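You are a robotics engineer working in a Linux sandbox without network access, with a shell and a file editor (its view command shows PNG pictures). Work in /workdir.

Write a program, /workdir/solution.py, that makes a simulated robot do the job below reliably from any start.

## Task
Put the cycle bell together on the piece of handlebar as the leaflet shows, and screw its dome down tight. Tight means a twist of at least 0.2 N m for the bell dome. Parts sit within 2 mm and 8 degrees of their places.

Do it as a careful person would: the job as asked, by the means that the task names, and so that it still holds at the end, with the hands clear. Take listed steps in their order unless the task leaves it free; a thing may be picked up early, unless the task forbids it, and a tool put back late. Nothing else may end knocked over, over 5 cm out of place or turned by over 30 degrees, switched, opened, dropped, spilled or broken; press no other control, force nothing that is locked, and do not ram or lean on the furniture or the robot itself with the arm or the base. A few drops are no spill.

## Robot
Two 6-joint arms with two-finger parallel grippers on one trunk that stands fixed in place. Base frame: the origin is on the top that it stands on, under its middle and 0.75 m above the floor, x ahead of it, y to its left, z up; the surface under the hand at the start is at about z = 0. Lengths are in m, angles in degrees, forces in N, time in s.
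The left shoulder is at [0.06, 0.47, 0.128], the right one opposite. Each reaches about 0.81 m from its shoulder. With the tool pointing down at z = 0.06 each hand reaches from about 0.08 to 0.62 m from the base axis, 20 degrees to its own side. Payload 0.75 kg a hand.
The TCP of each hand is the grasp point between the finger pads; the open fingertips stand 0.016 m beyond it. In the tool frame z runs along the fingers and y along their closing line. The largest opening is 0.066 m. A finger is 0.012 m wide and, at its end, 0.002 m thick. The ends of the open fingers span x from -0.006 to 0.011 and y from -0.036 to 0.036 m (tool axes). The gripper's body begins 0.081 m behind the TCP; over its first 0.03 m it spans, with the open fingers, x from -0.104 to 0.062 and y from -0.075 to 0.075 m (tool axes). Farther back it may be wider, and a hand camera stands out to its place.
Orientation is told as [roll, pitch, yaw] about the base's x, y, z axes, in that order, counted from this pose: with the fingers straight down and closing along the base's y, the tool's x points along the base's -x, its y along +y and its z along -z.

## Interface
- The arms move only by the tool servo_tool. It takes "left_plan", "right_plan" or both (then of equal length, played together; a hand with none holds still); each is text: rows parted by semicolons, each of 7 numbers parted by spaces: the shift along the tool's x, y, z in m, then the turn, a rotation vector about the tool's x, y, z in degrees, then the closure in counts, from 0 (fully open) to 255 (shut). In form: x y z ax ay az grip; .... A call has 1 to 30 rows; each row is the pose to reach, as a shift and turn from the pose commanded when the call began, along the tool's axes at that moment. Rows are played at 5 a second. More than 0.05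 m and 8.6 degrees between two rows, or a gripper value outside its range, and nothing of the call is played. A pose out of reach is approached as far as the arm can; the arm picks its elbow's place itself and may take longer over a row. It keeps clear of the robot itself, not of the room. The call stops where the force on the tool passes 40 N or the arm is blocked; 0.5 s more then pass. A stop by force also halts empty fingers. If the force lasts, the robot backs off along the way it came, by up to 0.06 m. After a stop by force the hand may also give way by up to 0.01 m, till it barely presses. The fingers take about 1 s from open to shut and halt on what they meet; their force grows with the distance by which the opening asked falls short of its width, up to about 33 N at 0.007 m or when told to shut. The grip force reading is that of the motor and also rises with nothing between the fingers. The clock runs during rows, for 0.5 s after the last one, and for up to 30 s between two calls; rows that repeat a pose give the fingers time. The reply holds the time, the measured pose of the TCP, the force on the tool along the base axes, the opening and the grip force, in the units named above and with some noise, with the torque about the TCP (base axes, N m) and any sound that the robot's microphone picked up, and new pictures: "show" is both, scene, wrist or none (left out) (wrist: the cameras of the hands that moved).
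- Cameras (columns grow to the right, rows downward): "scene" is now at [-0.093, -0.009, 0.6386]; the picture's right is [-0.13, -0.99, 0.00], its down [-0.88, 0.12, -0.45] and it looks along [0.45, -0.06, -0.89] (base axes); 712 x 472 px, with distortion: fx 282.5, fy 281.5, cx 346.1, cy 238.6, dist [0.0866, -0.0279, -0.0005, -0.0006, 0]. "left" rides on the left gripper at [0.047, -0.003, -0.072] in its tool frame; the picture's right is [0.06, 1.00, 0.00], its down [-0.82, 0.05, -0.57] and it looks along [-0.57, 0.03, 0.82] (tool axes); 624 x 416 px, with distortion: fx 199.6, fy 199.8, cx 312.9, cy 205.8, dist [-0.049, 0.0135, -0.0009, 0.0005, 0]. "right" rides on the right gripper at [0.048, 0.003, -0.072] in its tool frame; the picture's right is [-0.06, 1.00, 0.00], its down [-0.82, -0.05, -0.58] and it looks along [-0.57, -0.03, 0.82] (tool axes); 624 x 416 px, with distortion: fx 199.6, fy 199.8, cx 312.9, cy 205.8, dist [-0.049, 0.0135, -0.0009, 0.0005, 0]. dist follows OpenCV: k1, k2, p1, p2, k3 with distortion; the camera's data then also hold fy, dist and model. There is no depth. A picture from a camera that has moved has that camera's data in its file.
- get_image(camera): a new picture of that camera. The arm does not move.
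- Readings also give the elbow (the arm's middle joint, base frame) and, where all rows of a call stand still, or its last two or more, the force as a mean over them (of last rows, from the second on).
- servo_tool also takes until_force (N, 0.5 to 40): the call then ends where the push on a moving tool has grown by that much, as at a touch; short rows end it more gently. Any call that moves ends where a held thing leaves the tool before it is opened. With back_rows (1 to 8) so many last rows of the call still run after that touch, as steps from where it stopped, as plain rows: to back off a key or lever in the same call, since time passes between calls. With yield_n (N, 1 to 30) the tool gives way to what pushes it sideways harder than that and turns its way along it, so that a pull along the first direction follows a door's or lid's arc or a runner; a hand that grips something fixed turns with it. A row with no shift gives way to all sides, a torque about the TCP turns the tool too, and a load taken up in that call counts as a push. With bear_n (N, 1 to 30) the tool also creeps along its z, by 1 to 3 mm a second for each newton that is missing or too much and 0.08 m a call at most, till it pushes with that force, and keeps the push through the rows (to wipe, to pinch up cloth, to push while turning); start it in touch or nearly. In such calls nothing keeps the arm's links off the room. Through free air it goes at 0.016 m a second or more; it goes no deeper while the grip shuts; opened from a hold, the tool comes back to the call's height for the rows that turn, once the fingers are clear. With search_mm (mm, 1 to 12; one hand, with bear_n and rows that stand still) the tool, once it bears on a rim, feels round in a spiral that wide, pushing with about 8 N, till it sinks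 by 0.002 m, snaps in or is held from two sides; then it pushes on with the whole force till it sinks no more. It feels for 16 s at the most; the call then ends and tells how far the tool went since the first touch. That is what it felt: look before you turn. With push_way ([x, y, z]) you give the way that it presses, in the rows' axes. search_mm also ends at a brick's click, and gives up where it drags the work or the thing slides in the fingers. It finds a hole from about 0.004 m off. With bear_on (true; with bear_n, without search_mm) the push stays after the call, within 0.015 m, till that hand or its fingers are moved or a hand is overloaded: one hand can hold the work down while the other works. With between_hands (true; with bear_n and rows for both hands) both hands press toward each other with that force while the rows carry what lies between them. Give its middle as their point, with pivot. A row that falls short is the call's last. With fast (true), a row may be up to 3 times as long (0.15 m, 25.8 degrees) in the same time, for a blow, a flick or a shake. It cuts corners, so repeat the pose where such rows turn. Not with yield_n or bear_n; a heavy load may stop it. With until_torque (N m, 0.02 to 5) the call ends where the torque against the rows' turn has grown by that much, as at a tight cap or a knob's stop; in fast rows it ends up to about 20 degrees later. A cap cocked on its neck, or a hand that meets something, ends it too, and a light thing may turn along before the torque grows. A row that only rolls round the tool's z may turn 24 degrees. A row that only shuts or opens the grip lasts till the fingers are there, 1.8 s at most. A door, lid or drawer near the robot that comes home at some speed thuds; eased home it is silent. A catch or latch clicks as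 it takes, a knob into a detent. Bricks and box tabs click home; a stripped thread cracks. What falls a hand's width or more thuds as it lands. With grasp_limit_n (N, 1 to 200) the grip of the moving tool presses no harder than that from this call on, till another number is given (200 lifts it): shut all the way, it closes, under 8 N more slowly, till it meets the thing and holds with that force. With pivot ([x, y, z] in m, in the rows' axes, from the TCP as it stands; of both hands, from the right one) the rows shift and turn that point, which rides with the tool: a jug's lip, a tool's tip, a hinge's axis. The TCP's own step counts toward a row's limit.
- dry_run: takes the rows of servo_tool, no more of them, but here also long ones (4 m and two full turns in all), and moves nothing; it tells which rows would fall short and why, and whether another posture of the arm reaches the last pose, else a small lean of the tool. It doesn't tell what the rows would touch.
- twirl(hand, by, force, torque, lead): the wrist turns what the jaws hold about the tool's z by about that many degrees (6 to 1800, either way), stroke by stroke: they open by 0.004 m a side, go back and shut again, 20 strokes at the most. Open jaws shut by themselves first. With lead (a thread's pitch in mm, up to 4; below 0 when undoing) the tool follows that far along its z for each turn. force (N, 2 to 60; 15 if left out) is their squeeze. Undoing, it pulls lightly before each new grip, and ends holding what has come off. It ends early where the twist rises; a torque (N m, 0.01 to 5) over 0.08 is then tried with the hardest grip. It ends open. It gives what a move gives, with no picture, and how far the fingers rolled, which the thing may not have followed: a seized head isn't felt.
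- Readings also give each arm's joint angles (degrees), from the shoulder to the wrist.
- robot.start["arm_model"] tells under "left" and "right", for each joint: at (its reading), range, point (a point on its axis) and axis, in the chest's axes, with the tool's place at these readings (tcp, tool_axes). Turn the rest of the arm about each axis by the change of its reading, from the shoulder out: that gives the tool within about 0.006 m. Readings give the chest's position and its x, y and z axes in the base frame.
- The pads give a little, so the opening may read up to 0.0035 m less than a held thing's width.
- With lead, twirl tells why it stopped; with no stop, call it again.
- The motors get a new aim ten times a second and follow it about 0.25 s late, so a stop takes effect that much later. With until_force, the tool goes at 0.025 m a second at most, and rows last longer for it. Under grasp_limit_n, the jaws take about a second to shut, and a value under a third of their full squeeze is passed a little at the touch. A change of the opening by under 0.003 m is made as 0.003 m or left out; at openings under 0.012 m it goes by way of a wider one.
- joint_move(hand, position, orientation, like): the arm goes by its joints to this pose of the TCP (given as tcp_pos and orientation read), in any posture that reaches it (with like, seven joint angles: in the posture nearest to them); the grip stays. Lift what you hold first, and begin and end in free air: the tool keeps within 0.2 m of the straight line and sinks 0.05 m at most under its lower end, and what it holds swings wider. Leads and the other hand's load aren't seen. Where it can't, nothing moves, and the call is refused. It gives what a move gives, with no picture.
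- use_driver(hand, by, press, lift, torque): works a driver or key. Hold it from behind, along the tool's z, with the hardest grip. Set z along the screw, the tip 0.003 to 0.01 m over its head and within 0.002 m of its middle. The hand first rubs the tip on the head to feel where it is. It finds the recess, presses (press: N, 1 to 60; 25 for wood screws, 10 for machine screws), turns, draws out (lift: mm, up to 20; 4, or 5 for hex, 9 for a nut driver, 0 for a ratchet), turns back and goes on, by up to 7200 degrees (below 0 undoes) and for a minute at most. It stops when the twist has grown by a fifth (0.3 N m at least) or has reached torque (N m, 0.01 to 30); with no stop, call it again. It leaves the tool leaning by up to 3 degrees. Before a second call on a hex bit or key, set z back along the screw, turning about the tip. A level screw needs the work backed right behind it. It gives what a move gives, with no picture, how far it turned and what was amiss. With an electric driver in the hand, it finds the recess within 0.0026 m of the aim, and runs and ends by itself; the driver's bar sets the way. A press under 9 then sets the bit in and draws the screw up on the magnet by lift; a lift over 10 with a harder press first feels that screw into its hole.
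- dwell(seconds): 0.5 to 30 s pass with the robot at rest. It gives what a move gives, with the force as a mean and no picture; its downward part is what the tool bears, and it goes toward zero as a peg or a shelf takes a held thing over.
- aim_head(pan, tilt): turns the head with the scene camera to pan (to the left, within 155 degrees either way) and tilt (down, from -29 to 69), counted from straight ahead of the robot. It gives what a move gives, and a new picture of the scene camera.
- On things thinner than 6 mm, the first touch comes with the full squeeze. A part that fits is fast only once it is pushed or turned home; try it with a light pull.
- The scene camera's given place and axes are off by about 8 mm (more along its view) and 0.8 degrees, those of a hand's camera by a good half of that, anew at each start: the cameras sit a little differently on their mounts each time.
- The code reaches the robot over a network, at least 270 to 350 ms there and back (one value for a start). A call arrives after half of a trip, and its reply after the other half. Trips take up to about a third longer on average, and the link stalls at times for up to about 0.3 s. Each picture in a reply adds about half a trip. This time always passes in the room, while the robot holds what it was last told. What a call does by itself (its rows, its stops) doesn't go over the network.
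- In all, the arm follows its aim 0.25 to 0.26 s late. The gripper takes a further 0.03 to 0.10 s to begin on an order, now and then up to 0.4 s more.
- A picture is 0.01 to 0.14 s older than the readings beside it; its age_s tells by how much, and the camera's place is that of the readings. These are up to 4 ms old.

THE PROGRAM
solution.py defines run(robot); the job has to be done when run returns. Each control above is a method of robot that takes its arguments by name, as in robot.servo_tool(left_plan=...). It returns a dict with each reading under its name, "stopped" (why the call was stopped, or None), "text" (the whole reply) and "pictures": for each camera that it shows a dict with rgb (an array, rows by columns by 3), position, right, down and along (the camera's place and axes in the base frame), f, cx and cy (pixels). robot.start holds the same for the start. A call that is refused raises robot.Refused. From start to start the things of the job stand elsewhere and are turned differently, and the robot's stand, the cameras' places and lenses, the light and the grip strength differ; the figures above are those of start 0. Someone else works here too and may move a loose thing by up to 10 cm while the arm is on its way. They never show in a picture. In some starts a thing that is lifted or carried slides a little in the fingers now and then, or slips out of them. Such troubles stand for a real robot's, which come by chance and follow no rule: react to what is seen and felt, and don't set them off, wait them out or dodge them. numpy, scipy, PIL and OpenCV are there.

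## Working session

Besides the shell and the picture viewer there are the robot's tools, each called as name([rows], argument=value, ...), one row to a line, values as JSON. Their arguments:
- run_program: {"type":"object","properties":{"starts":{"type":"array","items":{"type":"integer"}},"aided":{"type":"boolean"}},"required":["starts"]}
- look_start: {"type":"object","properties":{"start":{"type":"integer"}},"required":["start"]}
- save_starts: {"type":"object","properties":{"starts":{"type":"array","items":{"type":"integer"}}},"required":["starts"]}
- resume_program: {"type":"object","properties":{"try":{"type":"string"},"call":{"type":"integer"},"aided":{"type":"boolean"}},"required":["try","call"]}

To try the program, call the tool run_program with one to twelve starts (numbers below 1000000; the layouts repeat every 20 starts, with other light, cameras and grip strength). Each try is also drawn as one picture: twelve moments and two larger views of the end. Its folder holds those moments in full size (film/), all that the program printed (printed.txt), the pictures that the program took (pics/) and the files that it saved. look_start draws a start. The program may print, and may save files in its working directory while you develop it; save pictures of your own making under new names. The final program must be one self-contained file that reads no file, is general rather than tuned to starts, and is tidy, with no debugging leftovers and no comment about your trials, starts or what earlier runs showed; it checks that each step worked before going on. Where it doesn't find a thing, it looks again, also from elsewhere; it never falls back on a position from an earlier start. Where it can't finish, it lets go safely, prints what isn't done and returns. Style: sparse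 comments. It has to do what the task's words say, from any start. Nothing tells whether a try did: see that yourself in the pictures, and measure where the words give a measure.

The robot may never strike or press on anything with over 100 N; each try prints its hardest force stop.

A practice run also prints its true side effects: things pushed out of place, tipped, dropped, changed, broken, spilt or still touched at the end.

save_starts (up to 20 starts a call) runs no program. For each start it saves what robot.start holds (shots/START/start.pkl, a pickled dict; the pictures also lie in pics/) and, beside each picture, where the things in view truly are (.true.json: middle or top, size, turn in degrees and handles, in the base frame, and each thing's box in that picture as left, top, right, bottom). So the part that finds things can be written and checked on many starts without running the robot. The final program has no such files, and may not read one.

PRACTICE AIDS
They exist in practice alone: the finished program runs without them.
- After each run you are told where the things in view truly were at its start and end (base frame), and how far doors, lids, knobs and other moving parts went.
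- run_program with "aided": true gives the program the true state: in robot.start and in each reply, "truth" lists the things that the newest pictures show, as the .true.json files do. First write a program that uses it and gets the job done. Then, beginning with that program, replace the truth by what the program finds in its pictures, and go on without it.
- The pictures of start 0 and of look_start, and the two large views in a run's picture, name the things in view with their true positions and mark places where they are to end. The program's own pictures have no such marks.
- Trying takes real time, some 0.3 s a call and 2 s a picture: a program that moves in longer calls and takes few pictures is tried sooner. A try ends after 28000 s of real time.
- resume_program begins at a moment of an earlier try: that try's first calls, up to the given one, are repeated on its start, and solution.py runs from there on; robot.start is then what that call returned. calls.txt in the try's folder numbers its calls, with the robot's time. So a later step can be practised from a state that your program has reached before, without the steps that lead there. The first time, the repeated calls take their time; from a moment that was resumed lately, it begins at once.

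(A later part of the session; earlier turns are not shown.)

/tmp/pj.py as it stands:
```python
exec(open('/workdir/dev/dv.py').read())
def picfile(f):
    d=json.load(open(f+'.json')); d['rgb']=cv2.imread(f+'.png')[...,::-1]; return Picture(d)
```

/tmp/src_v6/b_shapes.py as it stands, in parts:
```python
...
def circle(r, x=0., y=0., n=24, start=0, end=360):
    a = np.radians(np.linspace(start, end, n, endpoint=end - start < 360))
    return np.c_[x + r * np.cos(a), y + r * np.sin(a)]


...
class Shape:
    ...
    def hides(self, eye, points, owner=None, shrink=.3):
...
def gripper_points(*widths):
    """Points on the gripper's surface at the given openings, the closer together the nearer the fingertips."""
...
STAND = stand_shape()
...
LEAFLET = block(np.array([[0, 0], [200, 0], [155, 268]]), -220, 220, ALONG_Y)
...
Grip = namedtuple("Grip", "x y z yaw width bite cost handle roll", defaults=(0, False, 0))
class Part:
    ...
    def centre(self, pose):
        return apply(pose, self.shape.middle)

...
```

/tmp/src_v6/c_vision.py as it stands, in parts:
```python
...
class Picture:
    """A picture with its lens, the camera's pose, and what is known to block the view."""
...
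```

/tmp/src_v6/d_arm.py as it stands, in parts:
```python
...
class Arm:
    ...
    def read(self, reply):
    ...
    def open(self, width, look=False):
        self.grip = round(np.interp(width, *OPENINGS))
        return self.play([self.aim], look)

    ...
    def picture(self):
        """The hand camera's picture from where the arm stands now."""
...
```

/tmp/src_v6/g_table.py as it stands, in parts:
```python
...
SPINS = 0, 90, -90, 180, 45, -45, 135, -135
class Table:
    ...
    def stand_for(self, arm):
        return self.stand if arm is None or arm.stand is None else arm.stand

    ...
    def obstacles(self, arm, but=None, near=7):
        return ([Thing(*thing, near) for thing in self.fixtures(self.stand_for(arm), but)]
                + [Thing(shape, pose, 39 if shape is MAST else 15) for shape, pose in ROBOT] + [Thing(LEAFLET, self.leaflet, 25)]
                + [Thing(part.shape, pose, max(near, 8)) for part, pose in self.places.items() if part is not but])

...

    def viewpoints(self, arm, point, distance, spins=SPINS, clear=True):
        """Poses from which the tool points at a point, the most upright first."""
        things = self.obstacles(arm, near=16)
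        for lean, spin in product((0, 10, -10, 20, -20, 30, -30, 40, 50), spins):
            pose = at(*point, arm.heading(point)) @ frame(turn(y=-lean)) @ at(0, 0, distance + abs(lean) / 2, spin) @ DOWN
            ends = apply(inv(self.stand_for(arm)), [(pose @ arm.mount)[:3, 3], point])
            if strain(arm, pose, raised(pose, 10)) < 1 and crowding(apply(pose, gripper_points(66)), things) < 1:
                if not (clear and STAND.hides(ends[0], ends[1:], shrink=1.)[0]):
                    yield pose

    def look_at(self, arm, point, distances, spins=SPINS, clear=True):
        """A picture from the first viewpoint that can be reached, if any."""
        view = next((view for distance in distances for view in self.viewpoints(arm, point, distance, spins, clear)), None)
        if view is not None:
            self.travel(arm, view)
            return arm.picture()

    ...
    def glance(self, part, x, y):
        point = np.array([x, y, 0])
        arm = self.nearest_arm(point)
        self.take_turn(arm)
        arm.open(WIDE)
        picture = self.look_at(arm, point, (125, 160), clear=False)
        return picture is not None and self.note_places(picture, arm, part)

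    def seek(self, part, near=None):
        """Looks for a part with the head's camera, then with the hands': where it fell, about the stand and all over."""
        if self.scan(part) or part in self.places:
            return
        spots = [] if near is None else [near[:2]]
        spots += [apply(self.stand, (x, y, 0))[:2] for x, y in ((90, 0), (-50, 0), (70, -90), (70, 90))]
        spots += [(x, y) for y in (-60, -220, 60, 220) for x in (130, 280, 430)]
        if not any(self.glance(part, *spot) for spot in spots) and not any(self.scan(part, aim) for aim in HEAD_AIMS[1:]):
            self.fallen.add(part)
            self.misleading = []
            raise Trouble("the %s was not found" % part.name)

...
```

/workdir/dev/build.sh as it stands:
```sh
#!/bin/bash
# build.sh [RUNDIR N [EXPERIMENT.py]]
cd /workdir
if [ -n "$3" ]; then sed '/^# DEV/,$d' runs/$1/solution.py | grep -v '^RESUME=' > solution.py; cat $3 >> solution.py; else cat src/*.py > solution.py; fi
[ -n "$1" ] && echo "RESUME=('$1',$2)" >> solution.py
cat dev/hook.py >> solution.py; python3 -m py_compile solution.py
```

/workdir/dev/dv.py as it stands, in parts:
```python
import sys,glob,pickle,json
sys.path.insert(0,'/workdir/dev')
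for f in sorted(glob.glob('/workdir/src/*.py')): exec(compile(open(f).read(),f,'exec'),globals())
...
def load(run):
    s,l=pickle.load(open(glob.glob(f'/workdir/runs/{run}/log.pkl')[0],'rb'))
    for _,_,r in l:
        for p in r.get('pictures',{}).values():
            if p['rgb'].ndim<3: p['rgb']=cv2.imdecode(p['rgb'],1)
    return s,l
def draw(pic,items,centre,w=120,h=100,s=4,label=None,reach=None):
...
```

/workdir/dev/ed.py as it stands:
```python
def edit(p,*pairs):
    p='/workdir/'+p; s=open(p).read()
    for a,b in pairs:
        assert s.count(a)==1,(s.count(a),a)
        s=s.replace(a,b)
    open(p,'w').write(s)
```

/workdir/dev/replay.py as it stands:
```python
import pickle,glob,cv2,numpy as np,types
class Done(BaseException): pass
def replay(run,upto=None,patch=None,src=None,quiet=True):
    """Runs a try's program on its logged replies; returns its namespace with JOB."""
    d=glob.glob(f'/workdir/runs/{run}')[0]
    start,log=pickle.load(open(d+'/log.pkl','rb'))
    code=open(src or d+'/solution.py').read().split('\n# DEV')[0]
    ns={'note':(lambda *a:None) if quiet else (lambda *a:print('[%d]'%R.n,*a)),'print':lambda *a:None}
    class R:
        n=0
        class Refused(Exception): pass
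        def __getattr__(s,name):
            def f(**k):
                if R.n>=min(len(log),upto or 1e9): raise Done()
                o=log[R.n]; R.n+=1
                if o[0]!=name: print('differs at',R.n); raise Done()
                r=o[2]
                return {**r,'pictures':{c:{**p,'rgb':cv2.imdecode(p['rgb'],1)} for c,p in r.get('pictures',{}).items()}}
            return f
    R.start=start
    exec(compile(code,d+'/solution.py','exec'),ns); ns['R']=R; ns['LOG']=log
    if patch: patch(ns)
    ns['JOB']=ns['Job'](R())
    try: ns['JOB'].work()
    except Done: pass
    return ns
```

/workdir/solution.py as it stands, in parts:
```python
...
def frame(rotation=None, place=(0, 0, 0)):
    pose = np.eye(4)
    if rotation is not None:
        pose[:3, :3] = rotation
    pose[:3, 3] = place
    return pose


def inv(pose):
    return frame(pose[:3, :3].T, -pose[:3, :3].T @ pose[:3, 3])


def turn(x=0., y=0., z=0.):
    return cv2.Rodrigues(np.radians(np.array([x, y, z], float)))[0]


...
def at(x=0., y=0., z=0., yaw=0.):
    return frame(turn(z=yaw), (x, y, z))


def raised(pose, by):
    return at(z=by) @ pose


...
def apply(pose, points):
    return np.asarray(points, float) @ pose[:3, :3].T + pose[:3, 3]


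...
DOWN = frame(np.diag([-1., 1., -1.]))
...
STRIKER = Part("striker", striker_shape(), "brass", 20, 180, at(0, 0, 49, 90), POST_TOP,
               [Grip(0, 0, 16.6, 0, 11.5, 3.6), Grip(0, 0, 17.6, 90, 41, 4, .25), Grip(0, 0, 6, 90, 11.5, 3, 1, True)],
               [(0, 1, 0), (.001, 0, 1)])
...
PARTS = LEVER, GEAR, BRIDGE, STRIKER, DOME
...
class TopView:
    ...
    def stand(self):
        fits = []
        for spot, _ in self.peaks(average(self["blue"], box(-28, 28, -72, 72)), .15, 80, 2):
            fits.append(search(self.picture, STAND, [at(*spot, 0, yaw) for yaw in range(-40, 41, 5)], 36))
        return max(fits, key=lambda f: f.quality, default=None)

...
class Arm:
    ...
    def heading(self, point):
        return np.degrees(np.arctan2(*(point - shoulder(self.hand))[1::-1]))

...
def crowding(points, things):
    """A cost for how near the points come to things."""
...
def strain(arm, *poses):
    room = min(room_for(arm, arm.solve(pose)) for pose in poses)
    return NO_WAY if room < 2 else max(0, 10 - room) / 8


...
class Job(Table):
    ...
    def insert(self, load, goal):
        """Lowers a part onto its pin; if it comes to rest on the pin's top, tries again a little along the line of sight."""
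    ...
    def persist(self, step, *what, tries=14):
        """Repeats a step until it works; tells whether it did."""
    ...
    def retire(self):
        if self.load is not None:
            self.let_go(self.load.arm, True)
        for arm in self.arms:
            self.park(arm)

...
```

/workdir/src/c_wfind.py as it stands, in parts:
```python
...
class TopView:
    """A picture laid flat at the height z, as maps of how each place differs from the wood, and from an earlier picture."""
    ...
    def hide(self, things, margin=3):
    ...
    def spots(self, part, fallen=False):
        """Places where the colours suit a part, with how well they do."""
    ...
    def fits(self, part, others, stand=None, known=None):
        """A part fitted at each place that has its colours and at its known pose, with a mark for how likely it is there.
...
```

```bash
cd /workdir; cat dev/hook.py; sed -n '120,146p' runs/039_start3107/calls.txt | cut -c1-110; cat src/b_shapes.py | sed -n '100,297p'
```

```text
# DEV
import pickle as _pk, time as _time, traceback as _tb
np.set_printoptions(precision=2,suppress=True,linewidth=220)
_LOG=[];_NOTES=[]
def note(*a):
    _NOTES.append('[%d] '%len(_LOG)+' '.join(('%.2f'%x if isinstance(x,float) else str(x)) for x in a))
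def _decode(r):
    return {**r,'pictures':{c:{**p,'rgb':cv2.imdecode(p['rgb'],1) if p['rgb'].ndim<3 else p['rgb']} for c,p in r.get('pictures',{}).items()}}
class _Rec:
    def __init__(s,r):
        s._r=r; s.start=r.start; s.Refused=r.Refused; s._old=[]
        if globals().get('RESUME'):
            s.start,l=_pk.load(open('/workdir/runs/%s/log.pkl'%RESUME[0],'rb')); s._old=l[:RESUME[1]]
    def __getattr__(s,n):
        def f(**k):
            if len(_LOG)<len(s._old):
                o=s._old[len(_LOG)]; _LOG.append(o)
                if (n,k)!=o[:2]: note('REPLAY DIFFERS',n,o[0])
                return _decode(o[2])
            if 'experiment' in globals() and s._old and not _JOB[1:]:
                _JOB.append(1); raise _Switch()
            try: r=getattr(s._r,n)(**k)
            except s.Refused as e:
                note('REFUSED',n,e); raise
            _LOG.append((n,k,{**r,'pictures':{c:{**p,'rgb':cv2.imencode('.png',np.asarray(p['rgb'],np.uint8))[1]} for c,p in r.get('pictures',{}).items()}}))
            if r.get('stopped'): note('STOPPED',r['stopped'])
            for key in r:
                if 'sound' in key or 'reach' in key or 'heard' in key: note('REPLY',key,r[key])
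            return r
        return f
class _Switch(BaseException): pass
_JOB=[]
def _run(robot):
    _JOB.append(Job(robot))
    try: _JOB[0].work()
    except _Switch: experiment(_JOB[0])
def run(robot):
    t=_time.process_time(); rec=_Rec(robot)
    try: _run(rec)
    except Exception: _NOTES.append(_tb.format_exc()); print('CRASH',_tb.format_exc()[-600:])
    finally:
        print('calls',len(_LOG),'pics',sum(len(x[2]['pictures']) for x in _LOG),'t',max([x[2].get('t',0) for x in _LOG]+[0]),'cpu %.0f'%(_time.process_time()-t))
        open('notes.txt','w').write('\n'.join(_NOTES)+'\n'); _pk.dump((rec.start,_LOG),open('log.pkl','wb'))
120 356.8 s servo_tool
121 360.3 s servo_tool
122 362.0 s servo_tool
123 365.7 s servo_tool
124 371.0 s servo_tool
125 372.9 s servo_tool
126 374.3 s aim_head
127 378.8 s servo_tool
128 382.1 s servo_tool
129 385.2 s servo_tool
130 387.6 s servo_tool
131 390.0 s servo_tool
132 392.7 s servo_tool
133 394.0 s servo_tool
134 395.7 s servo_tool
135 398.1 s servo_tool
136 404.2 s servo_tool
137 409.1 s servo_tool
138 413.1 s servo_tool
139 414.6 s servo_tool
140 415.9 s servo_tool
141 418.6 s servo_tool
142 423.5 s servo_tool
143 428.4 s servo_tool
144 430.3 s servo_tool
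145 431.7 s aim_head
146 438.6 s servo_tool
        i = np.flatnonzero(np.where(self.kind == OUTLINE, faces1 != faces2, faces2 | (self.kind == ALWAYS)))
        i = i[~self.hides(eye, self.points[i], self.owner[i])]
        out = self.out1[i] + self.out2[i] * (self.kind[i, None] == OUTLINE)
        across = unit(np.cross(self.along[i], view[i]))
        return i, self.along[i], across * np.sign((across * out).sum(1))[:, None]


class Dome(Shape):
    """A smooth convex body of revolution, known by its silhouette alone."""

    def __init__(self, radius=29.3, skirt=10., height=29., power=2.35):
        super().__init__()
        a = np.linspace(0, np.pi / 2, 30)
        profile = [(radius, 0.)] + list(zip(radius * np.cos(a) ** (2 / power), skirt + (height - skirt) * np.sin(a) ** (2 / power)))
        self.middle = np.array([0, 0, 14.])
        self.points = np.concatenate([np.c_[circle(r, n=120), np.full(120, z)] for r, z in profile])
        self.weight, self.signed = np.ones(len(self.points)), np.zeros(len(self.points))
        self.cue = np.tile(-2 * DARK, (len(self.points), 1))
        for r, z0, z1 in ((radius, 0, 19), (24, 19, 25), (15, 25, height)):
            self.prism(circle(r), z0, z1)
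        self.skin = self.points[::7]

    def visible(self, eye):
        axis = unit(self.middle - eye)
        u = unit(np.cross(axis, [.6, .8, 0]))
        across = circle(1, n=120) @ [u, np.cross(axis, u)]
        view = self.points - eye
        return (across @ (view / (view @ axis)[:, None]).T).argmax(1), np.cross(axis, across), across


FRONT_PIN, SIDE_PIN = (-19., -2.), (0., -15.)
FLOOR, RIM, PIN_TOP, POST_TOP = 46., 50.2, 63., 78.


def stand_shape():
    s = Shape(2.)
    s.prism(box(-28, 28, -72, 72), 0, 3.8, BLUE)
    for y in (43.4, -56.8):
        s.prism(box(-14.6, 14.6, 3.8, 42.2), y, y + 13.4, BLUE, ALONG_Y, weight=.3)
    s.prism(circle(11, 0, 29.2), -68, 68, PALE, ALONG_Y, weight=.2, signed=False)
    s.prism(circle(27.5, n=48), 41.3, FLOOR, PALE, ends=(0,), weight=.3, signed=False)
    s.ring(circle(27.55, n=44, start=-160, end=160), RIM, PALE, closed=False, signed=False)
    s.ring(circle(26, n=44, start=-160, end=160), RIM, DARK, closed=False, weight=.4)
    for x in (-20, 20):
        for y in (-64, 64):
            s.ring(circle(4.6, x, y, 12), 5, -BLUE)
    s.prism(circle(3, n=8), FLOOR, POST_TOP)
    for pin in (FRONT_PIN, SIDE_PIN):
        s.prism(circle(1.5, *pin, 6), FLOOR, PIN_TOP)
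    return s.done()


def lever_shape():
    s = Shape()
    s.prism(circle(4.36), 0, 9.3, RED)
    s.prism(box(-22.4, -2.6, -3.45, 3.45), .2, 2.4, RED)
    pad = [[-25.5, -8.1], [-23.4, -8.1], [-22.4, -7.1], [-22.4, 7.1], [-23.4, 8.1], [-25.5, 8.1], [-26.5, 7.1], [-26.5, -7.1]]
    s.prism(np.array(pad), .5, 14, RED, weight=.6)
    sector = np.r_[[[3, -.8]], circle(18.1, n=4, start=-14, end=14), [[3, .8]]]
    s.prism(sector @ turn(z=-28.5)[:2, :2].T, 0, 2.4, RED)
    s.hole(1.95, 0, 0, 9.3, 2)
    return s.done()


def gear_shape():
    s = Shape()
    s.prism(circle(9.4, n=36), 3.6, 9.8, PALE)
    s.prism(circle(4.5, n=12), 0, 3.6, PALE, ends=(0,), signed=False)
    s.hole(1.86, 0, 0, 9.8, 3)
    return s.done()


def bridge_shape():
    s = Shape()
    s.prism(stadium(11.45, 4), 0, 6.3, BLUE)
    for x in (-11.5, 11.5):
        s.hole(1.85, x, 0, 6.3, 2)
    return s.done()


def striker_shape():
    s = Shape()
    s.prism(circle(5.75), 0, 15.2, DARK, weight=.3)
    s.prism(stadium(15, 5.6), 15.2, 18, .3 * DARK - .7 * BRASS)
    s.hole(3.25, 0, 0, 18, 2)
    for x in (-15, 15):
        s.prism(circle(5.15, x), 18, 21.7, BRASS)
        s.ring(circle(1.67, x, 0, 8), 22.2, -BRASS)
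    return s.done()


# Corners of a finger in the tool frame, with y counted from the inner face of its tip.
FINGER = np.array([[17.04, 21.64, -29.53], [8.42, 2.65, 13.85], [8.41, .04, 15.78], [-1.76, -.08, 15.58],
                   [-16.89, 4.16, -25.75], [-25, 6.42, -47.99], [-19.63, 7.96, -58.4], [-19.41, 7.86, -62.86]])
TIP = np.array([3.3, 0, 15.7])


def finger_corners(width, side):
    return (FINGER + [0, width / 2, 0]) * [1, side, 1]


def finger_shape(width):
    s = Shape()
    for side in (-1, 1):
        corners = finger_corners(width, side)
        for i, out in ((0, (1, .5, .3)), (2, (0, -1, 1)), (3, (-1, -1, 0)), (4, (-1, -1, 0)), (6, (-1, -1, 0))):
            s.line(corners[i], corners[i + 1], np.array(out) * [1, side, 1], np.zeros(3), DARK, kind=ALWAYS)
    return s.done()


def slab(z, x0, x1, y0, y1, step, filled=False):
    xs, ys = [np.linspace(a, b, int((b - a) / step) + 2) for a, b in ((x0, x1), (y0, y1))]
    return [(x, y, z) for x in xs for y in ys if filled or x in (x0, x1) or y in (y0, y1)]


@lru_cache(None)
def gripper_points(*widths):
    """Points on the gripper's surface at the given openings, the closer together the nearer the fingertips."""
    sections = np.array([[-81, -27, 27, 5, 42], [-48, -26, 22, 5, 30], [-29.5, -19, 18, 3, 22.5], [15.7, -1.8, 8.4, 0, 2.2]])
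    finger = []
    for z in [*np.linspace(15.7, -44, 20), -50, -57, -65, -73]:
        finger += slab(z, *[np.interp(z, sections[:, 0], c) for c in sections.T[1:]], 3.5 if z > -45 else 8)
    finger = np.concatenate([np.array(finger) + [0, width / 2, 0] for width in widths])
    body = slab(-80, -105, 63, -76, 76, 10, True) + slab(-66, 36, 64, -18, 18, 8, True)
    for z, x in ((-95, -112), (-111, -118), (-130, -118), (-150, -118)):
        body += slab(z, x, 63, -76, 76, 15)
    return np.r_[finger, finger * [1, -1, 1], body]


def rest_shape():
    s = Shape(2.)
    s.prism(box(-25, 25, -20, 20), 0, 4, BLUE + PALE / 2)
    s.prism(circle(3, n=8), 4, 19)
    return s.done()


def block(polygon, z0, z1, axes=np.eye(3)):
    s = Shape(50.)
    s.prism(polygon, z0, z1, DARK, axes)
    return s.done()


STAND = stand_shape()
MAST_FOOT = block(circle(54, n=12), 0, 20)
MAST = block(np.array([[-28, 0], [28, 0], [-105, 500], [-200, 500]]), -24, 24, ALONG_Y)
SHOULDER = block(circle(125, n=12), 0, 100)
# The leaflet leans back from its front edge, which runs along y through the origin.
LEAFLET = block(np.array([[0, 0], [200, 0], [155, 268]]), -220, 220, ALONG_Y)

# A place to hold a part. x, y, z: its middle; yaw: the tool's turn on it; width: its size between the fingers;
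# bite: how far the fingertips reach past it; cost: how poor a choice it is; handle: not used to mount the part;
# roll: 90 where the fingers close on the part's top and bottom.
Grip = namedtuple("Grip", "x y z yaw width bite cost handle roll", defaults=(0, False, 0))


class Part:
    """colour, radius: the blob that it makes in a picture; period: the turn after which it looks the same (0: round);
    goal: its pose on the stand; top: the height of its pin; downs: its directions that point down when it lies tipped."""

    def __init__(self, name, shape, colour, radius, period, goal=np.eye(4), top=0., grips=(), downs=()):
        self.name, self.shape, self.colour, self.radius, self.period = name, shape, colour, radius, period
        self.goal, self.entry, self.grips = goal, top - goal[2, 3], grips
        self.twins = [at(yaw=yaw) for yaw in range(0, 360, period or 15)]
        self.rests = [np.eye(4)]
        for down in unit(np.array(downs, float).reshape(-1, 3)):
            pose = frame(turn(*unit(np.cross(down, [0, 0, -1])) * np.degrees(np.arccos(-down[2]))))
            self.rests.append(raised(pose, -self.lowest(pose)))

    def lowest(self, pose):
        return apply(pose, self.shape.skin)[:, 2].min()

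    def centre(self, pose):
        return apply(pose, self.shape.middle)

    def headings(self, rest, step):
        """The rest turned in all ways that look different, with the part's middle over the origin."""
        span = (self.period or 1) if tilt_of(rest) < 1 else 360
        return [at(yaw=yaw) @ at(*-self.centre(rest)[:2]) @ rest for yaw in range(0, span, step)]


LEVER = Part("thumb lever", lever_shape(), "red", 18, 360, at(*FRONT_PIN, FLOOR, -5.8), PIN_TOP,
             [Grip(0, 0, 7, yaw, 8.7, 3, abs(wrap(yaw, 180)) / 40) for yaw in range(0, 360, 20)]
             + [Grip(-24.45, 0, 8, yaw, 16.2, 3, .5, True) for yaw in (0, 180)]
             + [Grip(-24.45, y, 10.5, yaw, 4.1, 3, 4, True) for yaw in (90, 270) for y in (-4, 4)],
             [(-.112, -.994, 0), (.16, .987, 0), (-1, 0, 0), (.173, 0, .985)])
GEAR = Part("gear wheel", gear_shape(), "pale", 9, 0, at(*SIDE_PIN, FLOOR), PIN_TOP, [Grip(0, 0, 6.7, 0, 18, 3.7)],
            [(.59, 0, -.81), (1, 0, 0), (.001, 0, 1)])
BRIDGE = Part("gear bridge", bridge_shape(), "blue", 8, 180, at(-9.5, -8.5, 56.2, -34.4), PIN_TOP,
              [Grip(0, 0, 3.15, 90, 31, 2.6)] + [Grip(x, 0, 3.15, 0, 8, 2.6, .5 + abs(x) / 8) for x in (0, -8, 8)]
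              + [Grip(x, 0, 3.15, 0, 6.3, 3, 2, True, 90) for x in (0, -9, 9)], [(0, 1, 0)])
STRIKER = Part("striker", striker_shape(), "brass", 20, 180, at(0, 0, 49, 90), POST_TOP,
               [Grip(0, 0, 16.6, 0, 11.5, 3.6), Grip(0, 0, 17.6, 90, 41, 4, .25), Grip(0, 0, 6, 90, 11.5, 3, 1, True)],
               [(0, 1, 0), (.001, 0, 1)])
DOME = Part("dome", Dome(), "pale", 29, 0, at(0, 0, 55.3), 61.3, [Grip(0, 0, 7.5, 0, 58.6, 3.5)], [(.001, 0, 1)])
REST = Part("striker rest", rest_shape(), "pale", 24, 180)
PARTS = LEVER, GEAR, BRIDGE, STRIKER, DOME
```

```bash
cd /workdir; cat > dev/x3107.py <<'E'

def _w(self):
    self.seated={p:p.goal for p in PARTS[:3]}; self.fallen={STRIKER}; self.checked=False
    self.persist(self.find_stand); self.lost_at=self.stand[:3,3]+[0,-40,0]
    print(self.persist(self.assemble,STRIKER,tries=6)); self.retire()
Job.work=_w
E
dev/build.sh; cat dev/x3107.py >> solution.py; cat src/d_arm.py | sed -n '1,197p' | grep -n "def " 
```

```text
13:def nominal_mount(hand):
20:def between(a, b, step, angle=7.):
30:    def __init__(self, robot, hand):
41:    def read(self, reply):
51:    def forget_aim(self):
56:    def pose(self, joints):
60:    def tool(self):
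63:    def solve(self, pose):
66:    def heading(self, point):
69:    def play(self, aims, look=False, hold=1, **options):
87:    def follow(self, path, look=False, touch=False):
102:    def learn_backlash(self, asked, moved):
114:    def line(self, a, b, step):
117:    def move(self, pose, step=20, look=False, touch=False):
120:    def relax(self, press=0.):
124:    def open(self, width, look=False):
128:    def shut(self, force=200, look=False):
132:    def roll(self, to, step, **options):
144:    def within_reach(self, pose, pull=0):
151:    def picture(self):
160:    def calibrate_mount(self):
181:    def learn(self, picture, fit, known=None):
187:        def misses(x):
```

resume_program(try="039_start3107", call=144, aided=true)

```text
start 3107: the program ran to its end; ended at 1726 s after 272 calls; force stops 0; side effects: none; picture: runs/041_start3107/film.png
truly, at the start (base frame, m): red thumb lever middle [0.449, 0.249, 0.008], turned -163.0 degrees; cream gear wheel middle [0.256, 0.14, 0.005], turned 74.0 degrees; blue gear bridge middle [0.462, -0.124, 0.003], turned -80.0 degrees; bell striker middle [0.391, -0.257, 0.011], turned -129.0 degrees; bell dome middle [0.276, -0.029, 0.015], turned -173.0 degrees; striker rest middle [0.335, -0.18, 0.01], turned -90.0 degrees; bell leaflet middle [0.629, -0.027, 0.133], turned -93.0 degrees
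truly, at the end (base frame, m): red thumb lever middle [0.351, 0.027, 0.054], turned -90.0 degrees; cream gear wheel middle [0.375, 0.015, 0.051], turned 62.0 degrees; blue gear bridge middle [0.365, 0.021, 0.06], turned -34.0 degrees; bell striker middle [0.409, 0.016, 0.008], turned 19.0 degrees; bell dome middle [0.276, -0.029, 0.015], turned -173.0 degrees; striker rest middle [0.335, -0.18, 0.01], turned -90.0 degrees; scrap tray middle [0.37, 0.57, 0.013], turned -90.0 degrees; new seal middle [0.28, 0.65, 0.007], turned -90.0 degrees; cracked seal middle [0.465, 0.64, 0.007], turned -90.0 degrees
Trouble: the striker is not where it was seen.
Trouble: the striker was not found.
Trouble: the striker was not found.
Trouble: the striker was not found.
Trouble: the striker is not where it was seen.
Trouble: the striker was not found.
False
calls 272 pics 118 t 1726.0 cpu 575
```

```bash
cd /workdir; grep -v calib runs/041_start3107/notes.txt | cut -c1-170 | head -40; python3 - <<'E'
import pickle
s,l=pickle.load(open('/workdir/runs/041_start3107/log.pkl','rb'))
print([t for _,_,r in l for t in r.get('truth') or [] if t['name']=='bell striker'][-1])
E
```

```text
[0] ===== find_stand
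[3] ===== assemble striker
[4]   sees dome 0.66 [272.36 -24.32  -0.01] -0.07 0.00 moved inf
[4]   sees striker rest 0.93 [ 339.77 -175.52   -0.01] 90.25 0.00 moved inf
[13]   stand [382.2   18.38] 0.92 offsets [ 0.    0.71 -1.1   1.57 -4.01  1.61] base [ -4.55 -17.38]
[15]   sees striker 0.38 [417.19   2.4   22.21] 61.70 179.94 moved inf
[17]   first look 0.22 [413.17  -4.22   5.72] 1.86 90.00 -0.03
[17] TROUBLE the striker is not where it was seen
[19] ===== assemble striker
[39]   stand [382.2   18.38] -0.25 offsets [ 0.    0.19 -0.13 -4.09 -0.36  1.89] base [15.86  0.05]
[41]   sees dome 0.72 [285.34 -40.32  -0.03] -0.55 0.00 moved 4.12
[45]   sees dome 0.55 [282.77 -38.7    0.01] 0.54 0.00 moved 3.04
[45]   sees striker rest 0.29 [ 345.18 -183.83    0.  ] 0.72 0.00 moved 11.37
[47]   sees striker rest 0.67 [ 347.62 -193.05   -0.06] 91.06 0.01 moved 9.54
[52]   sees dome 0.65 [284.57 -34.04   0.02] -0.05 0.01 moved 7.98
[54]   sees striker rest 0.95 [ 349.59 -186.43   -0.03] 90.66 0.01 moved 6.90
[56]   sees dome 0.58 [283.97 -40.38   0.09] 0.37 0.00 moved 6.36
[56]   sees striker rest 0.91 [ 344.06 -189.23   -0.1 ] 91.10 0.01 moved 6.21
[60]   sees striker rest 0.66 [ 352.99 -203.22   -0.04] 90.88 0.01 moved 16.60
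[62]   sees striker rest 0.81 [ 345.51 -202.75   -0.06] 88.89 0.01 moved 7.49
[67]   sees dome 0.73 [287.45 -40.13   0.09] 0.38 0.01 moved 3.39
[67]   sees striker rest 0.89 [ 356.29 -212.4    -0.04] 91.14 0.01 moved 14.46
[73]   sees dome 0.67 [279.99 -43.18  -0.01] -0.51 0.00 moved 9.05
[73]   sees striker rest 0.93 [ 348.12 -194.28   -0.01] 90.84 0.00 moved 19.87
[74]   sees dome 0.78 [282.58 -45.66  -0.02] -0.06 0.00 moved 3.59
[74]   sees striker rest 0.93 [ 349.52 -197.1    -0.02] 90.22 0.01 moved 3.15
[75]   sees dome 0.70 [281.69 -41.44  -0.01] 0.58 0.00 moved 4.31
[75]   sees striker rest 0.93 [ 349.19 -193.33   -0.01] 90.19 0.01 moved 3.79
[75] TROUBLE the striker was not found
[75] ===== assemble striker
[79]   sees striker rest 0.61 [ 339.36 -203.71   -0.11] 90.00 0.01 moved 13.43
[81]   sees dome 0.74 [282.42 -39.74  -0.05] -1.19 0.00 moved 3.62
[81]   sees striker rest 0.69 [ 342.11 -200.88   -0.02] 89.51 0.01 moved 3.94
[93]   sees striker rest 0.30 [ 345.73 -183.83    0.  ] 0.70 0.00 moved 17.43
[95]   sees striker rest 0.70 [ 348.06 -193.36   -0.06] 90.91 0.01 moved 9.81
[100]   sees dome 0.67 [284.51 -34.74   0.01] -0.12 0.00 moved 7.27
[102]   sees striker rest 0.95 [ 350.1  -186.5    -0.03] 90.73 0.01 moved 7.16
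[104]   sees dome 0.63 [283.81 -41.06   0.1 ] -0.45 0.00 moved 6.35
[104]   sees striker rest 0.91 [ 343.83 -189.34   -0.13] 91.22 0.01 moved 6.88
[108]   sees striker rest 0.74 [ 351.67 -202.6    -0.05] 92.57 0.01 moved 15.40
{'name': 'bell striker', 'centre': [0.409, 0.016, 0.008], 'size': [0.041, 0.011, 0.022], 'yaw': 19.0, 'tilt': 73, 'foot_top_z': [-0.006, 0.022]}
```

```bash
cd /workdir; ls runs/041_start3107/pics | sed -n '1,14p' | tr '\n' ' '; cat > /tmp/s3.py <<'E'
exec(open('/tmp/pj.py').read())
import os
fs=sorted(glob.glob('runs/041_start3107/pics/*.png'))
fs=[f for f in fs if 'scene' not in f]
sel=[f for f in fs if any(k in os.path.basename(f) for k in sys.argv[1:])]
ims=[]
for f in sel:
    p=picfile(f[:-4]); ims.append(draw(p,[],(415,4,8),150,110,3,os.path.basename(f)+' %s'%p.camera[:3,3].round()))
cv2.imwrite('/tmp/s3.png',np.vstack([np.hstack(ims[i:i+3]+[ims[0]*0]*(3-len(ims[i:i+3]))) for i in range(0,len(ims),3)])[...,::-1])
E
sed -n '144,166p' runs/041_start3107/calls.txt | tr '\n' ';'
```

```text
187_scene.json 187_scene.png 188_scene.json 188_scene.png 189_right.json 189_right.png 190_right.json 190_right.png 191_right.json 191_right.png 193_right.json 193_right.png 194_right.json 194_right.png 144 430.3 s servo_tool;145 431.6 s servo_tool;146 433.0 s servo_tool;147 434.4 s aim_head;148 437.2 s aim_head;149 445.7 s servo_tool;150 447.4 s servo_tool;151 449.2 s servo_tool;152 454.8 s servo_tool;153 456.8 s servo_tool;154 461.3 s servo_tool;155 467.0 s servo_tool;156 468.9 s servo_tool;157 473.6 s servo_tool;158 475.6 s servo_tool;159 478.1 s servo_tool;160 489.8 s servo_tool;161 492.6 s servo_tool;162 503.0 s servo_tool;163 505.7 s servo_tool;164 510.7 s servo_tool;165 512.2 s servo_tool;166 513.6 s aim_head;
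```

```bash
cd /workdir; ls runs/041_start3107/pics/*.png | sed -n '8,16p' | xargs -n1 basename | tr '\n' ' '; python3 /tmp/s3.py 19 200 201 202 203 >/dev/null; echo
```

```text
197_right.png 198_right.png 200_right.png 203_right.png 208_scene.png 211_right.png 213_right.png 216_right.png 218_left.png 
```

View /tmp/s3.png

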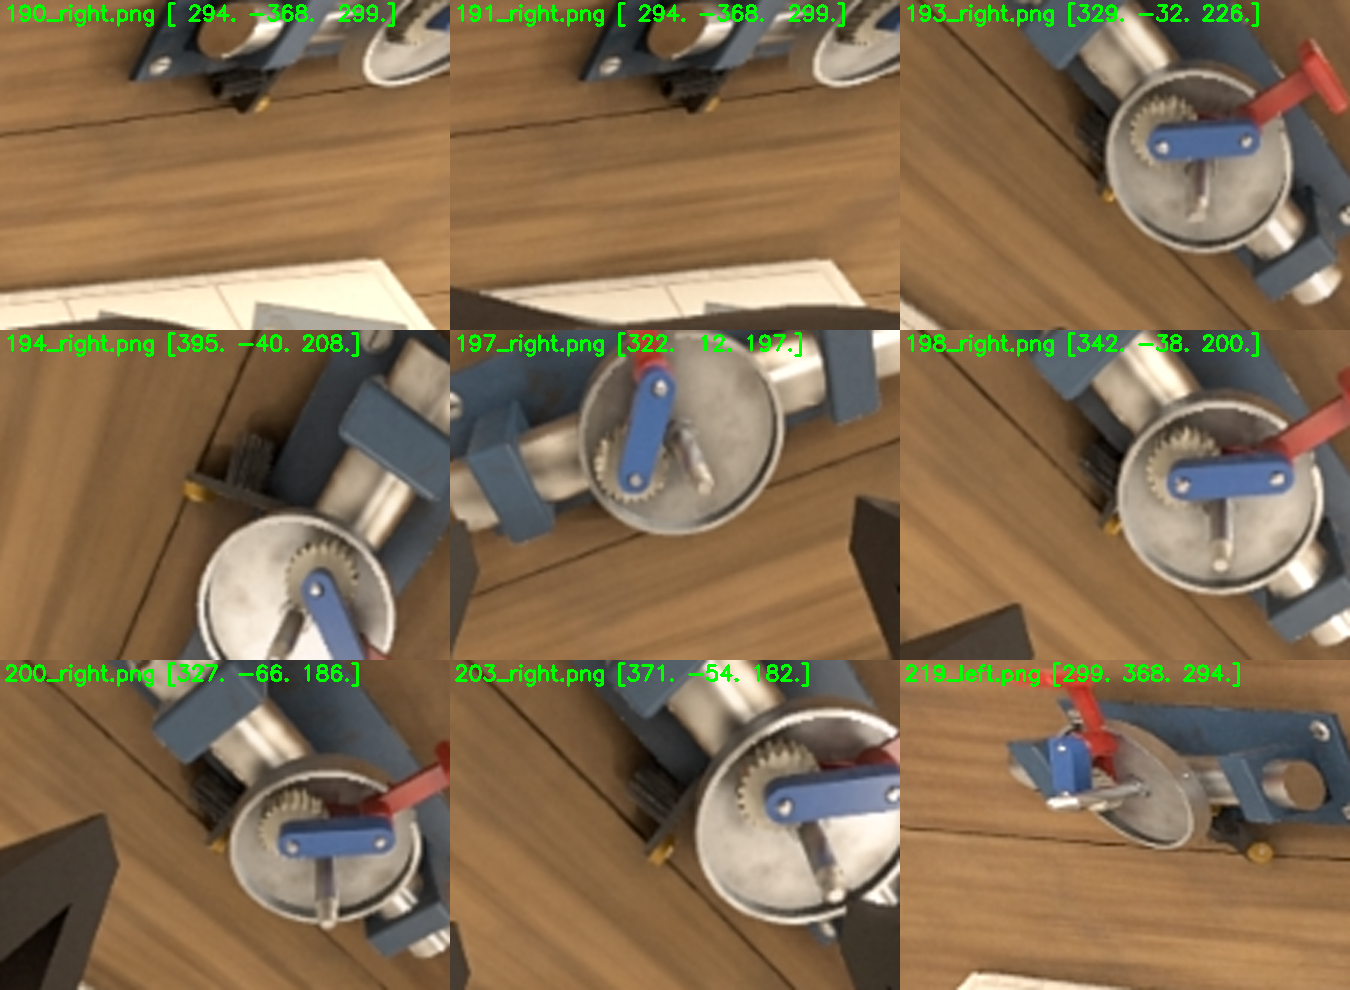

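```bash
cd /workdir; python3 - <<'E'
import sys; sys.path.insert(0,'dev')
from ed import edit
edit('src/g_table.py',
('''    def viewpoints(self, arm, point, distance, spins=SPINS, clear=True):
        """Poses from which the tool points at a point, the most upright first."""
        things = self.obstacles(arm, near=16)
        for lean, spin in product((0, 10, -10, 20, -20, 30, -30, 40, 50), spins):
            pose = at(*point, arm.heading(point)) @ frame(turn(y=-lean)) @ at(0, 0, distance + abs(lean) / 2, spin) @ DOWN
            ends = apply(inv(self.stand_for(arm)), [(pose @ arm.mount)[:3, 3], point])
            if strain(arm, pose, raised(pose, 10)) < 1 and crowding(apply(pose, gripper_points(66)), things) < 1:
                if not (clear and STAND.hides(ends[0], ends[1:], shrink=1.)[0]):
                    yield pose
''','''    def viewpoints(self, arm, point, distance, spins=SPINS, clear=True):
        """Poses from which the tool points at a point: first the upright ones from which the stand hides little about it."""
        things, to_stand, views = self.obstacles(arm, near=16), inv(self.stand_for(arm)), []
        about = apply(to_stand, point + np.c_[np.r_[circle(6, n=4), circle(15, n=8)], np.full(12, 3)])
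        for lean, spin in product((0, 10, -10, 20, -20, 30, -30, 40, 50), spins):
            pose = at(*point, arm.heading(point)) @ frame(turn(y=-lean)) @ at(0, 0, distance + abs(lean) / 2, spin) @ DOWN
            hidden = STAND.hides((to_stand @ pose @ arm.mount)[:3, 3], about, shrink=1.).sum()
            views.append((clear * hidden + abs(lean) / 20, pose))
        for _, pose in sorted(views, key=lambda view: view[0]):
            if strain(arm, pose, raised(pose, 10)) < 1 and crowding(apply(pose, gripper_points(66)), things) < 1:
                yield pose
'''),
("self.look_at(arm, point, (125, 160), clear=False)","self.look_at(arm, point, (125, 160))"),
("((90, 0), (-50, 0), (70, -90), (70, 90))","((40, 0), (-40, 0), (70, -90), (70, 90))"))
edit('src/b_shapes.py',
("""Grip(0, 0, 6, 90, 11.5, 3, 1, True)],
""","""Grip(0, 0, 6, 90, 11.5, 3, 1, True)]
               + [Grip(x, 0, 18.6, 0, 6.8, 3, 5, True, 90) for x in (-15, 15)],
"""))
E
sed -n 1,100p src/b_shapes.py | grep -n -A14 "def circle\|def hides"; dev/build.sh; cat dev/x3107.py >> solution.py
```

```text
13:def circle(r, x=0., y=0., n=24, start=0, end=360):
14-    a = np.radians(np.linspace(start, end, n, endpoint=end - start < 360))
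15-    return np.c_[x + r * np.cos(a), y + r * np.sin(a)]
16-
17-
18-def box(x0, x1, y0, y1):
19-    return np.array([[x0, y0], [x1, y0], [x1, y1], [x0, y1]], float)
20-
21-
22-def stadium(half, r):
23-    return np.r_[circle(r, half, 0, 9, -90, 90), circle(r, -half, 0, 9, 90, 270)]
24-
25-
26-class Shape:
27-    """Convex prisms that fill space, and samples of the edges by which a camera knows them."""
--
86:    def hides(self, eye, points, owner=None, shrink=.3):
87-        hidden = np.zeros(len(points), bool)
88-        for i, (out, level, _) in enumerate(self.solids):
89-            rate = (points - eye) @ out.T
90-            rate[abs(rate) < 1e-9] = 1e-9
91-            t = (level - shrink - out @ eye) / rate
92-            crossed = np.where(rate < 0, t, 0).max(1) < np.minimum(np.where(rate > 0, t, 1).min(1), 1)
93-            hidden |= crossed if owner is None else crossed & (owner != i)
94-        return hidden
95-
96-    def visible(self, eye):
97-        """Indices of the edge samples seen from eye, with their directions along and outward across the view."""
98-        view = eye - self.points
99-        faces1, faces2 = (view * self.out1).sum(1) > 0, (view * self.out2).sum(1) > 0
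100-        i = np.flatnonzero(np.where(self.kind == OUTLINE, faces1 != faces2, faces2 | (self.kind == ALWAYS)))
```

resume_program(try="039_start3107", call=144, aided=true)

```text
start 3107: the program ran to its end; ended at 1954 s after 315 calls; force stops 0; side effects: none; picture: runs/042_start3107/film.png
truly, at the start (base frame, m): red thumb lever middle [0.449, 0.249, 0.008], turned -163.0 degrees; cream gear wheel middle [0.256, 0.14, 0.005], turned 74.0 degrees; blue gear bridge middle [0.462, -0.124, 0.003], turned -80.0 degrees; bell striker middle [0.391, -0.257, 0.011], turned -129.0 degrees; bell dome middle [0.276, -0.029, 0.015], turned -173.0 degrees; striker rest middle [0.335, -0.18, 0.01], turned -90.0 degrees; bell leaflet middle [0.629, -0.027, 0.133], turned -93.0 degrees
truly, at the end (base frame, m): red thumb lever middle [0.351, 0.027, 0.054], turned -90.0 degrees; cream gear wheel middle [0.375, 0.015, 0.051], turned 62.0 degrees; blue gear bridge middle [0.365, 0.021, 0.06], turned -34.0 degrees; bell striker middle [0.409, 0.016, 0.008], turned 19.0 degrees; bell dome middle [0.276, -0.029, 0.015], turned -173.0 degrees; striker rest middle [0.335, -0.18, 0.01], turned -90.0 degrees; scrap tray middle [0.37, 0.57, 0.013], turned -90.0 degrees; new seal middle [0.28, 0.65, 0.007], turned -90.0 degrees; cracked seal middle [0.465, 0.64, 0.007], turned -90.0 degrees
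Trouble: the striker was not found.
Trouble: the striker was not found.
Trouble: the striker was not found.
Trouble: the striker was not found.
Trouble: the striker was not found.
Trouble: the striker was not found.
False
calls 315 pics 136 t 1953.8 cpu 658
```

```bash
cd /workdir; cat > /tmp/s4.py <<'E'
import sys; sys.path.insert(0,'/workdir/dev')
from replay import *
import pickle
run=sys.argv[1]; upto=int(sys.argv[2])
V=[]
def patch(ns):
    J=ns['Job']; old=J.note_places
    def f(self,picture,arm=None,sought=None,earlier=None):
        if arm is not None: V.append((ns['R'].n,picture.rgb,picture.camera,picture.blocked,picture.focal,picture.centre,picture.dist,arm.stand,self.leaflet))
        return old(self,picture,arm,sought,earlier)
    J.note_places=f
    exec(open('/workdir/dev/x3107.py').read(),ns)
replay(run,upto,patch)
pickle.dump(V,open('/tmp/V.pkl','wb')); print([(v[0],v[2][:3,3].round().tolist()) for v in V])
E
OMP_NUM_THREADS=1 python3 /tmp/s4.py 042_start3107 50
cat > /tmp/s5.py <<'E'
exec(open('/workdir/dev/dv.py').read())
V=pickle.load(open('/tmp/V.pkl','rb'))
def pic(v):
    p=Picture.__new__(Picture); p.rgb,p.camera,p.blocked,p.focal,p.centre,p.dist=v[1:7]; return p
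ims=[]
for v in V[:6]:
    p=pic(v); st=v[7]; others=[(STAND,st)]+[(q.shape,st@q.goal) for q in PARTS[:3]]
    view=TopView(p,6.); view.hide([(LEAFLET,v[8])])
    print(v[0],'spots',[((s-st[:2,3]).round().tolist(),round(float(c),2)) for s,c in view.spots(STRIKER,True)])
    F=view.fits(STRIKER,others,st)
    print('   ',[(round(float(m),2),round(float(f.quality),2),round(f.seen),(STRIKER.centre(f.pose)-st[:3,3]).round().tolist()) for m,_,f in F])
    best=max(F,key=lambda f:f[0])[2].pose if F else st
    ims.append(draw(p,[(STRIKER.shape,best)],apply(st,(34,-14,8)),150,110,3,str(v[0])))
cv2.imwrite('/tmp/s3.png',np.vstack([np.hstack(ims[i:i+3]+[ims[0]*0]*(3-len(ims[i:i+3]))) for i in range(0,len(ims),3)])[...,::-1])
E
OMP_NUM_THREADS=1 python3 /tmp/s5.py
```

```text
[(15, [267.0, -96.0, 166.0]), (18, [417.0, -19.0, 216.0]), (32, [302.0, 79.0, 198.0]), (37, [384.0, -112.0, 197.0]), (41, [400.0, 160.0, 196.0]), (45, [119.0, -107.0, 199.0]), (47, [251.0, -100.0, 205.0]), (49, [372.0, -121.0, 198.0])]
15 spots [([6.0, 75.0], 0.27), ([-78.0, -89.0], 0.24), ([4.0, -65.0], 0.22), ([46.0, -9.0], 0.16), ([62.0, 67.0], 0.13), ([-2.0, -25.0], 0.12)]
    [(0.12, 0.3, 159, [-33.0, 24.0, 54.0]), (0.05, 0.15, 211, [-73.0, -82.0, 6.0]), (0.1, 0.33, 104, [5.0, -67.0, 11.0]), (0.16, 0.7, 39, [27.0, -25.0, 7.0]), (0.08, 0.42, 86, [-3.0, -8.0, 54.0]), (0.04, 0.22, 123, [-14.0, -41.0, 10.0])]
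18 spots [([28.0, -21.0], 0.51), ([-442.0, -79.0], 0.39), ([-342.0, -93.0], 0.34), ([12.0, 51.0], 0.23), ([22.0, -81.0], 0.13), ([-96.0, -95.0], 0.13)]
    [(0.17, 0.23, 129, [32.0, -10.0, 10.0]), (0.14, 0.24, 168, [-450.0, -85.0, 7.0]), (0.07, 0.14, 179, [-329.0, -86.0, 7.0]), (0.08, 0.51, 17, [7.0, 53.0, 7.0]), (0.03, 0.17, 66, [9.0, -70.0, 6.0]), (0.05, 0.27, 116, [-85.0, -94.0, 7.0])]
32 spots [([-12.0, -35.0], 0.32), ([-4.0, 33.0], 0.26)]
    [(0.15, 0.32, 100, [-21.0, -8.0, 55.0]), (0.11, 0.34, 30, [-0.0, 56.0, 11.0])]
37 spots [([28.0, -17.0], 0.59), ([8.0, -73.0], 0.42), ([-16.0, 75.0], 0.27)]
    [(0.35, 0.41, 133, [32.0, -10.0, 6.0]), (0.16, 0.27, 85, [4.0, -62.0, 6.0]), (0.19, 0.5, 52, [-10.0, 38.0, 55.0])]
41 spots [([18.0, 9.0], 0.11), ([-70.0, -75.0], 0.1)]
    [(0.07, 0.47, 44, [10.0, 4.0, 10.0]), (0.04, 0.28, 85, [-64.0, -61.0, 7.0])]
45 spots [([-110.0, -89.0], 0.36), ([-372.0, -93.0], 0.31), ([-334.0, -77.0], 0.2), ([4.0, -69.0], 0.16), ([-442.0, -53.0], 0.1)]
    [(0.09, 0.18, 176, [-111.0, -81.0, 6.0]), (0.03, 0.07, 162, [-372.0, -90.0, 7.0]), (0.02, 0.08, 167, [-334.0, -78.0, 7.0]), (0.09, 0.52, 26, [15.0, -51.0, 6.0]), (0.03, 0.18, 159, [-445.0, -50.0, 7.0])]
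```

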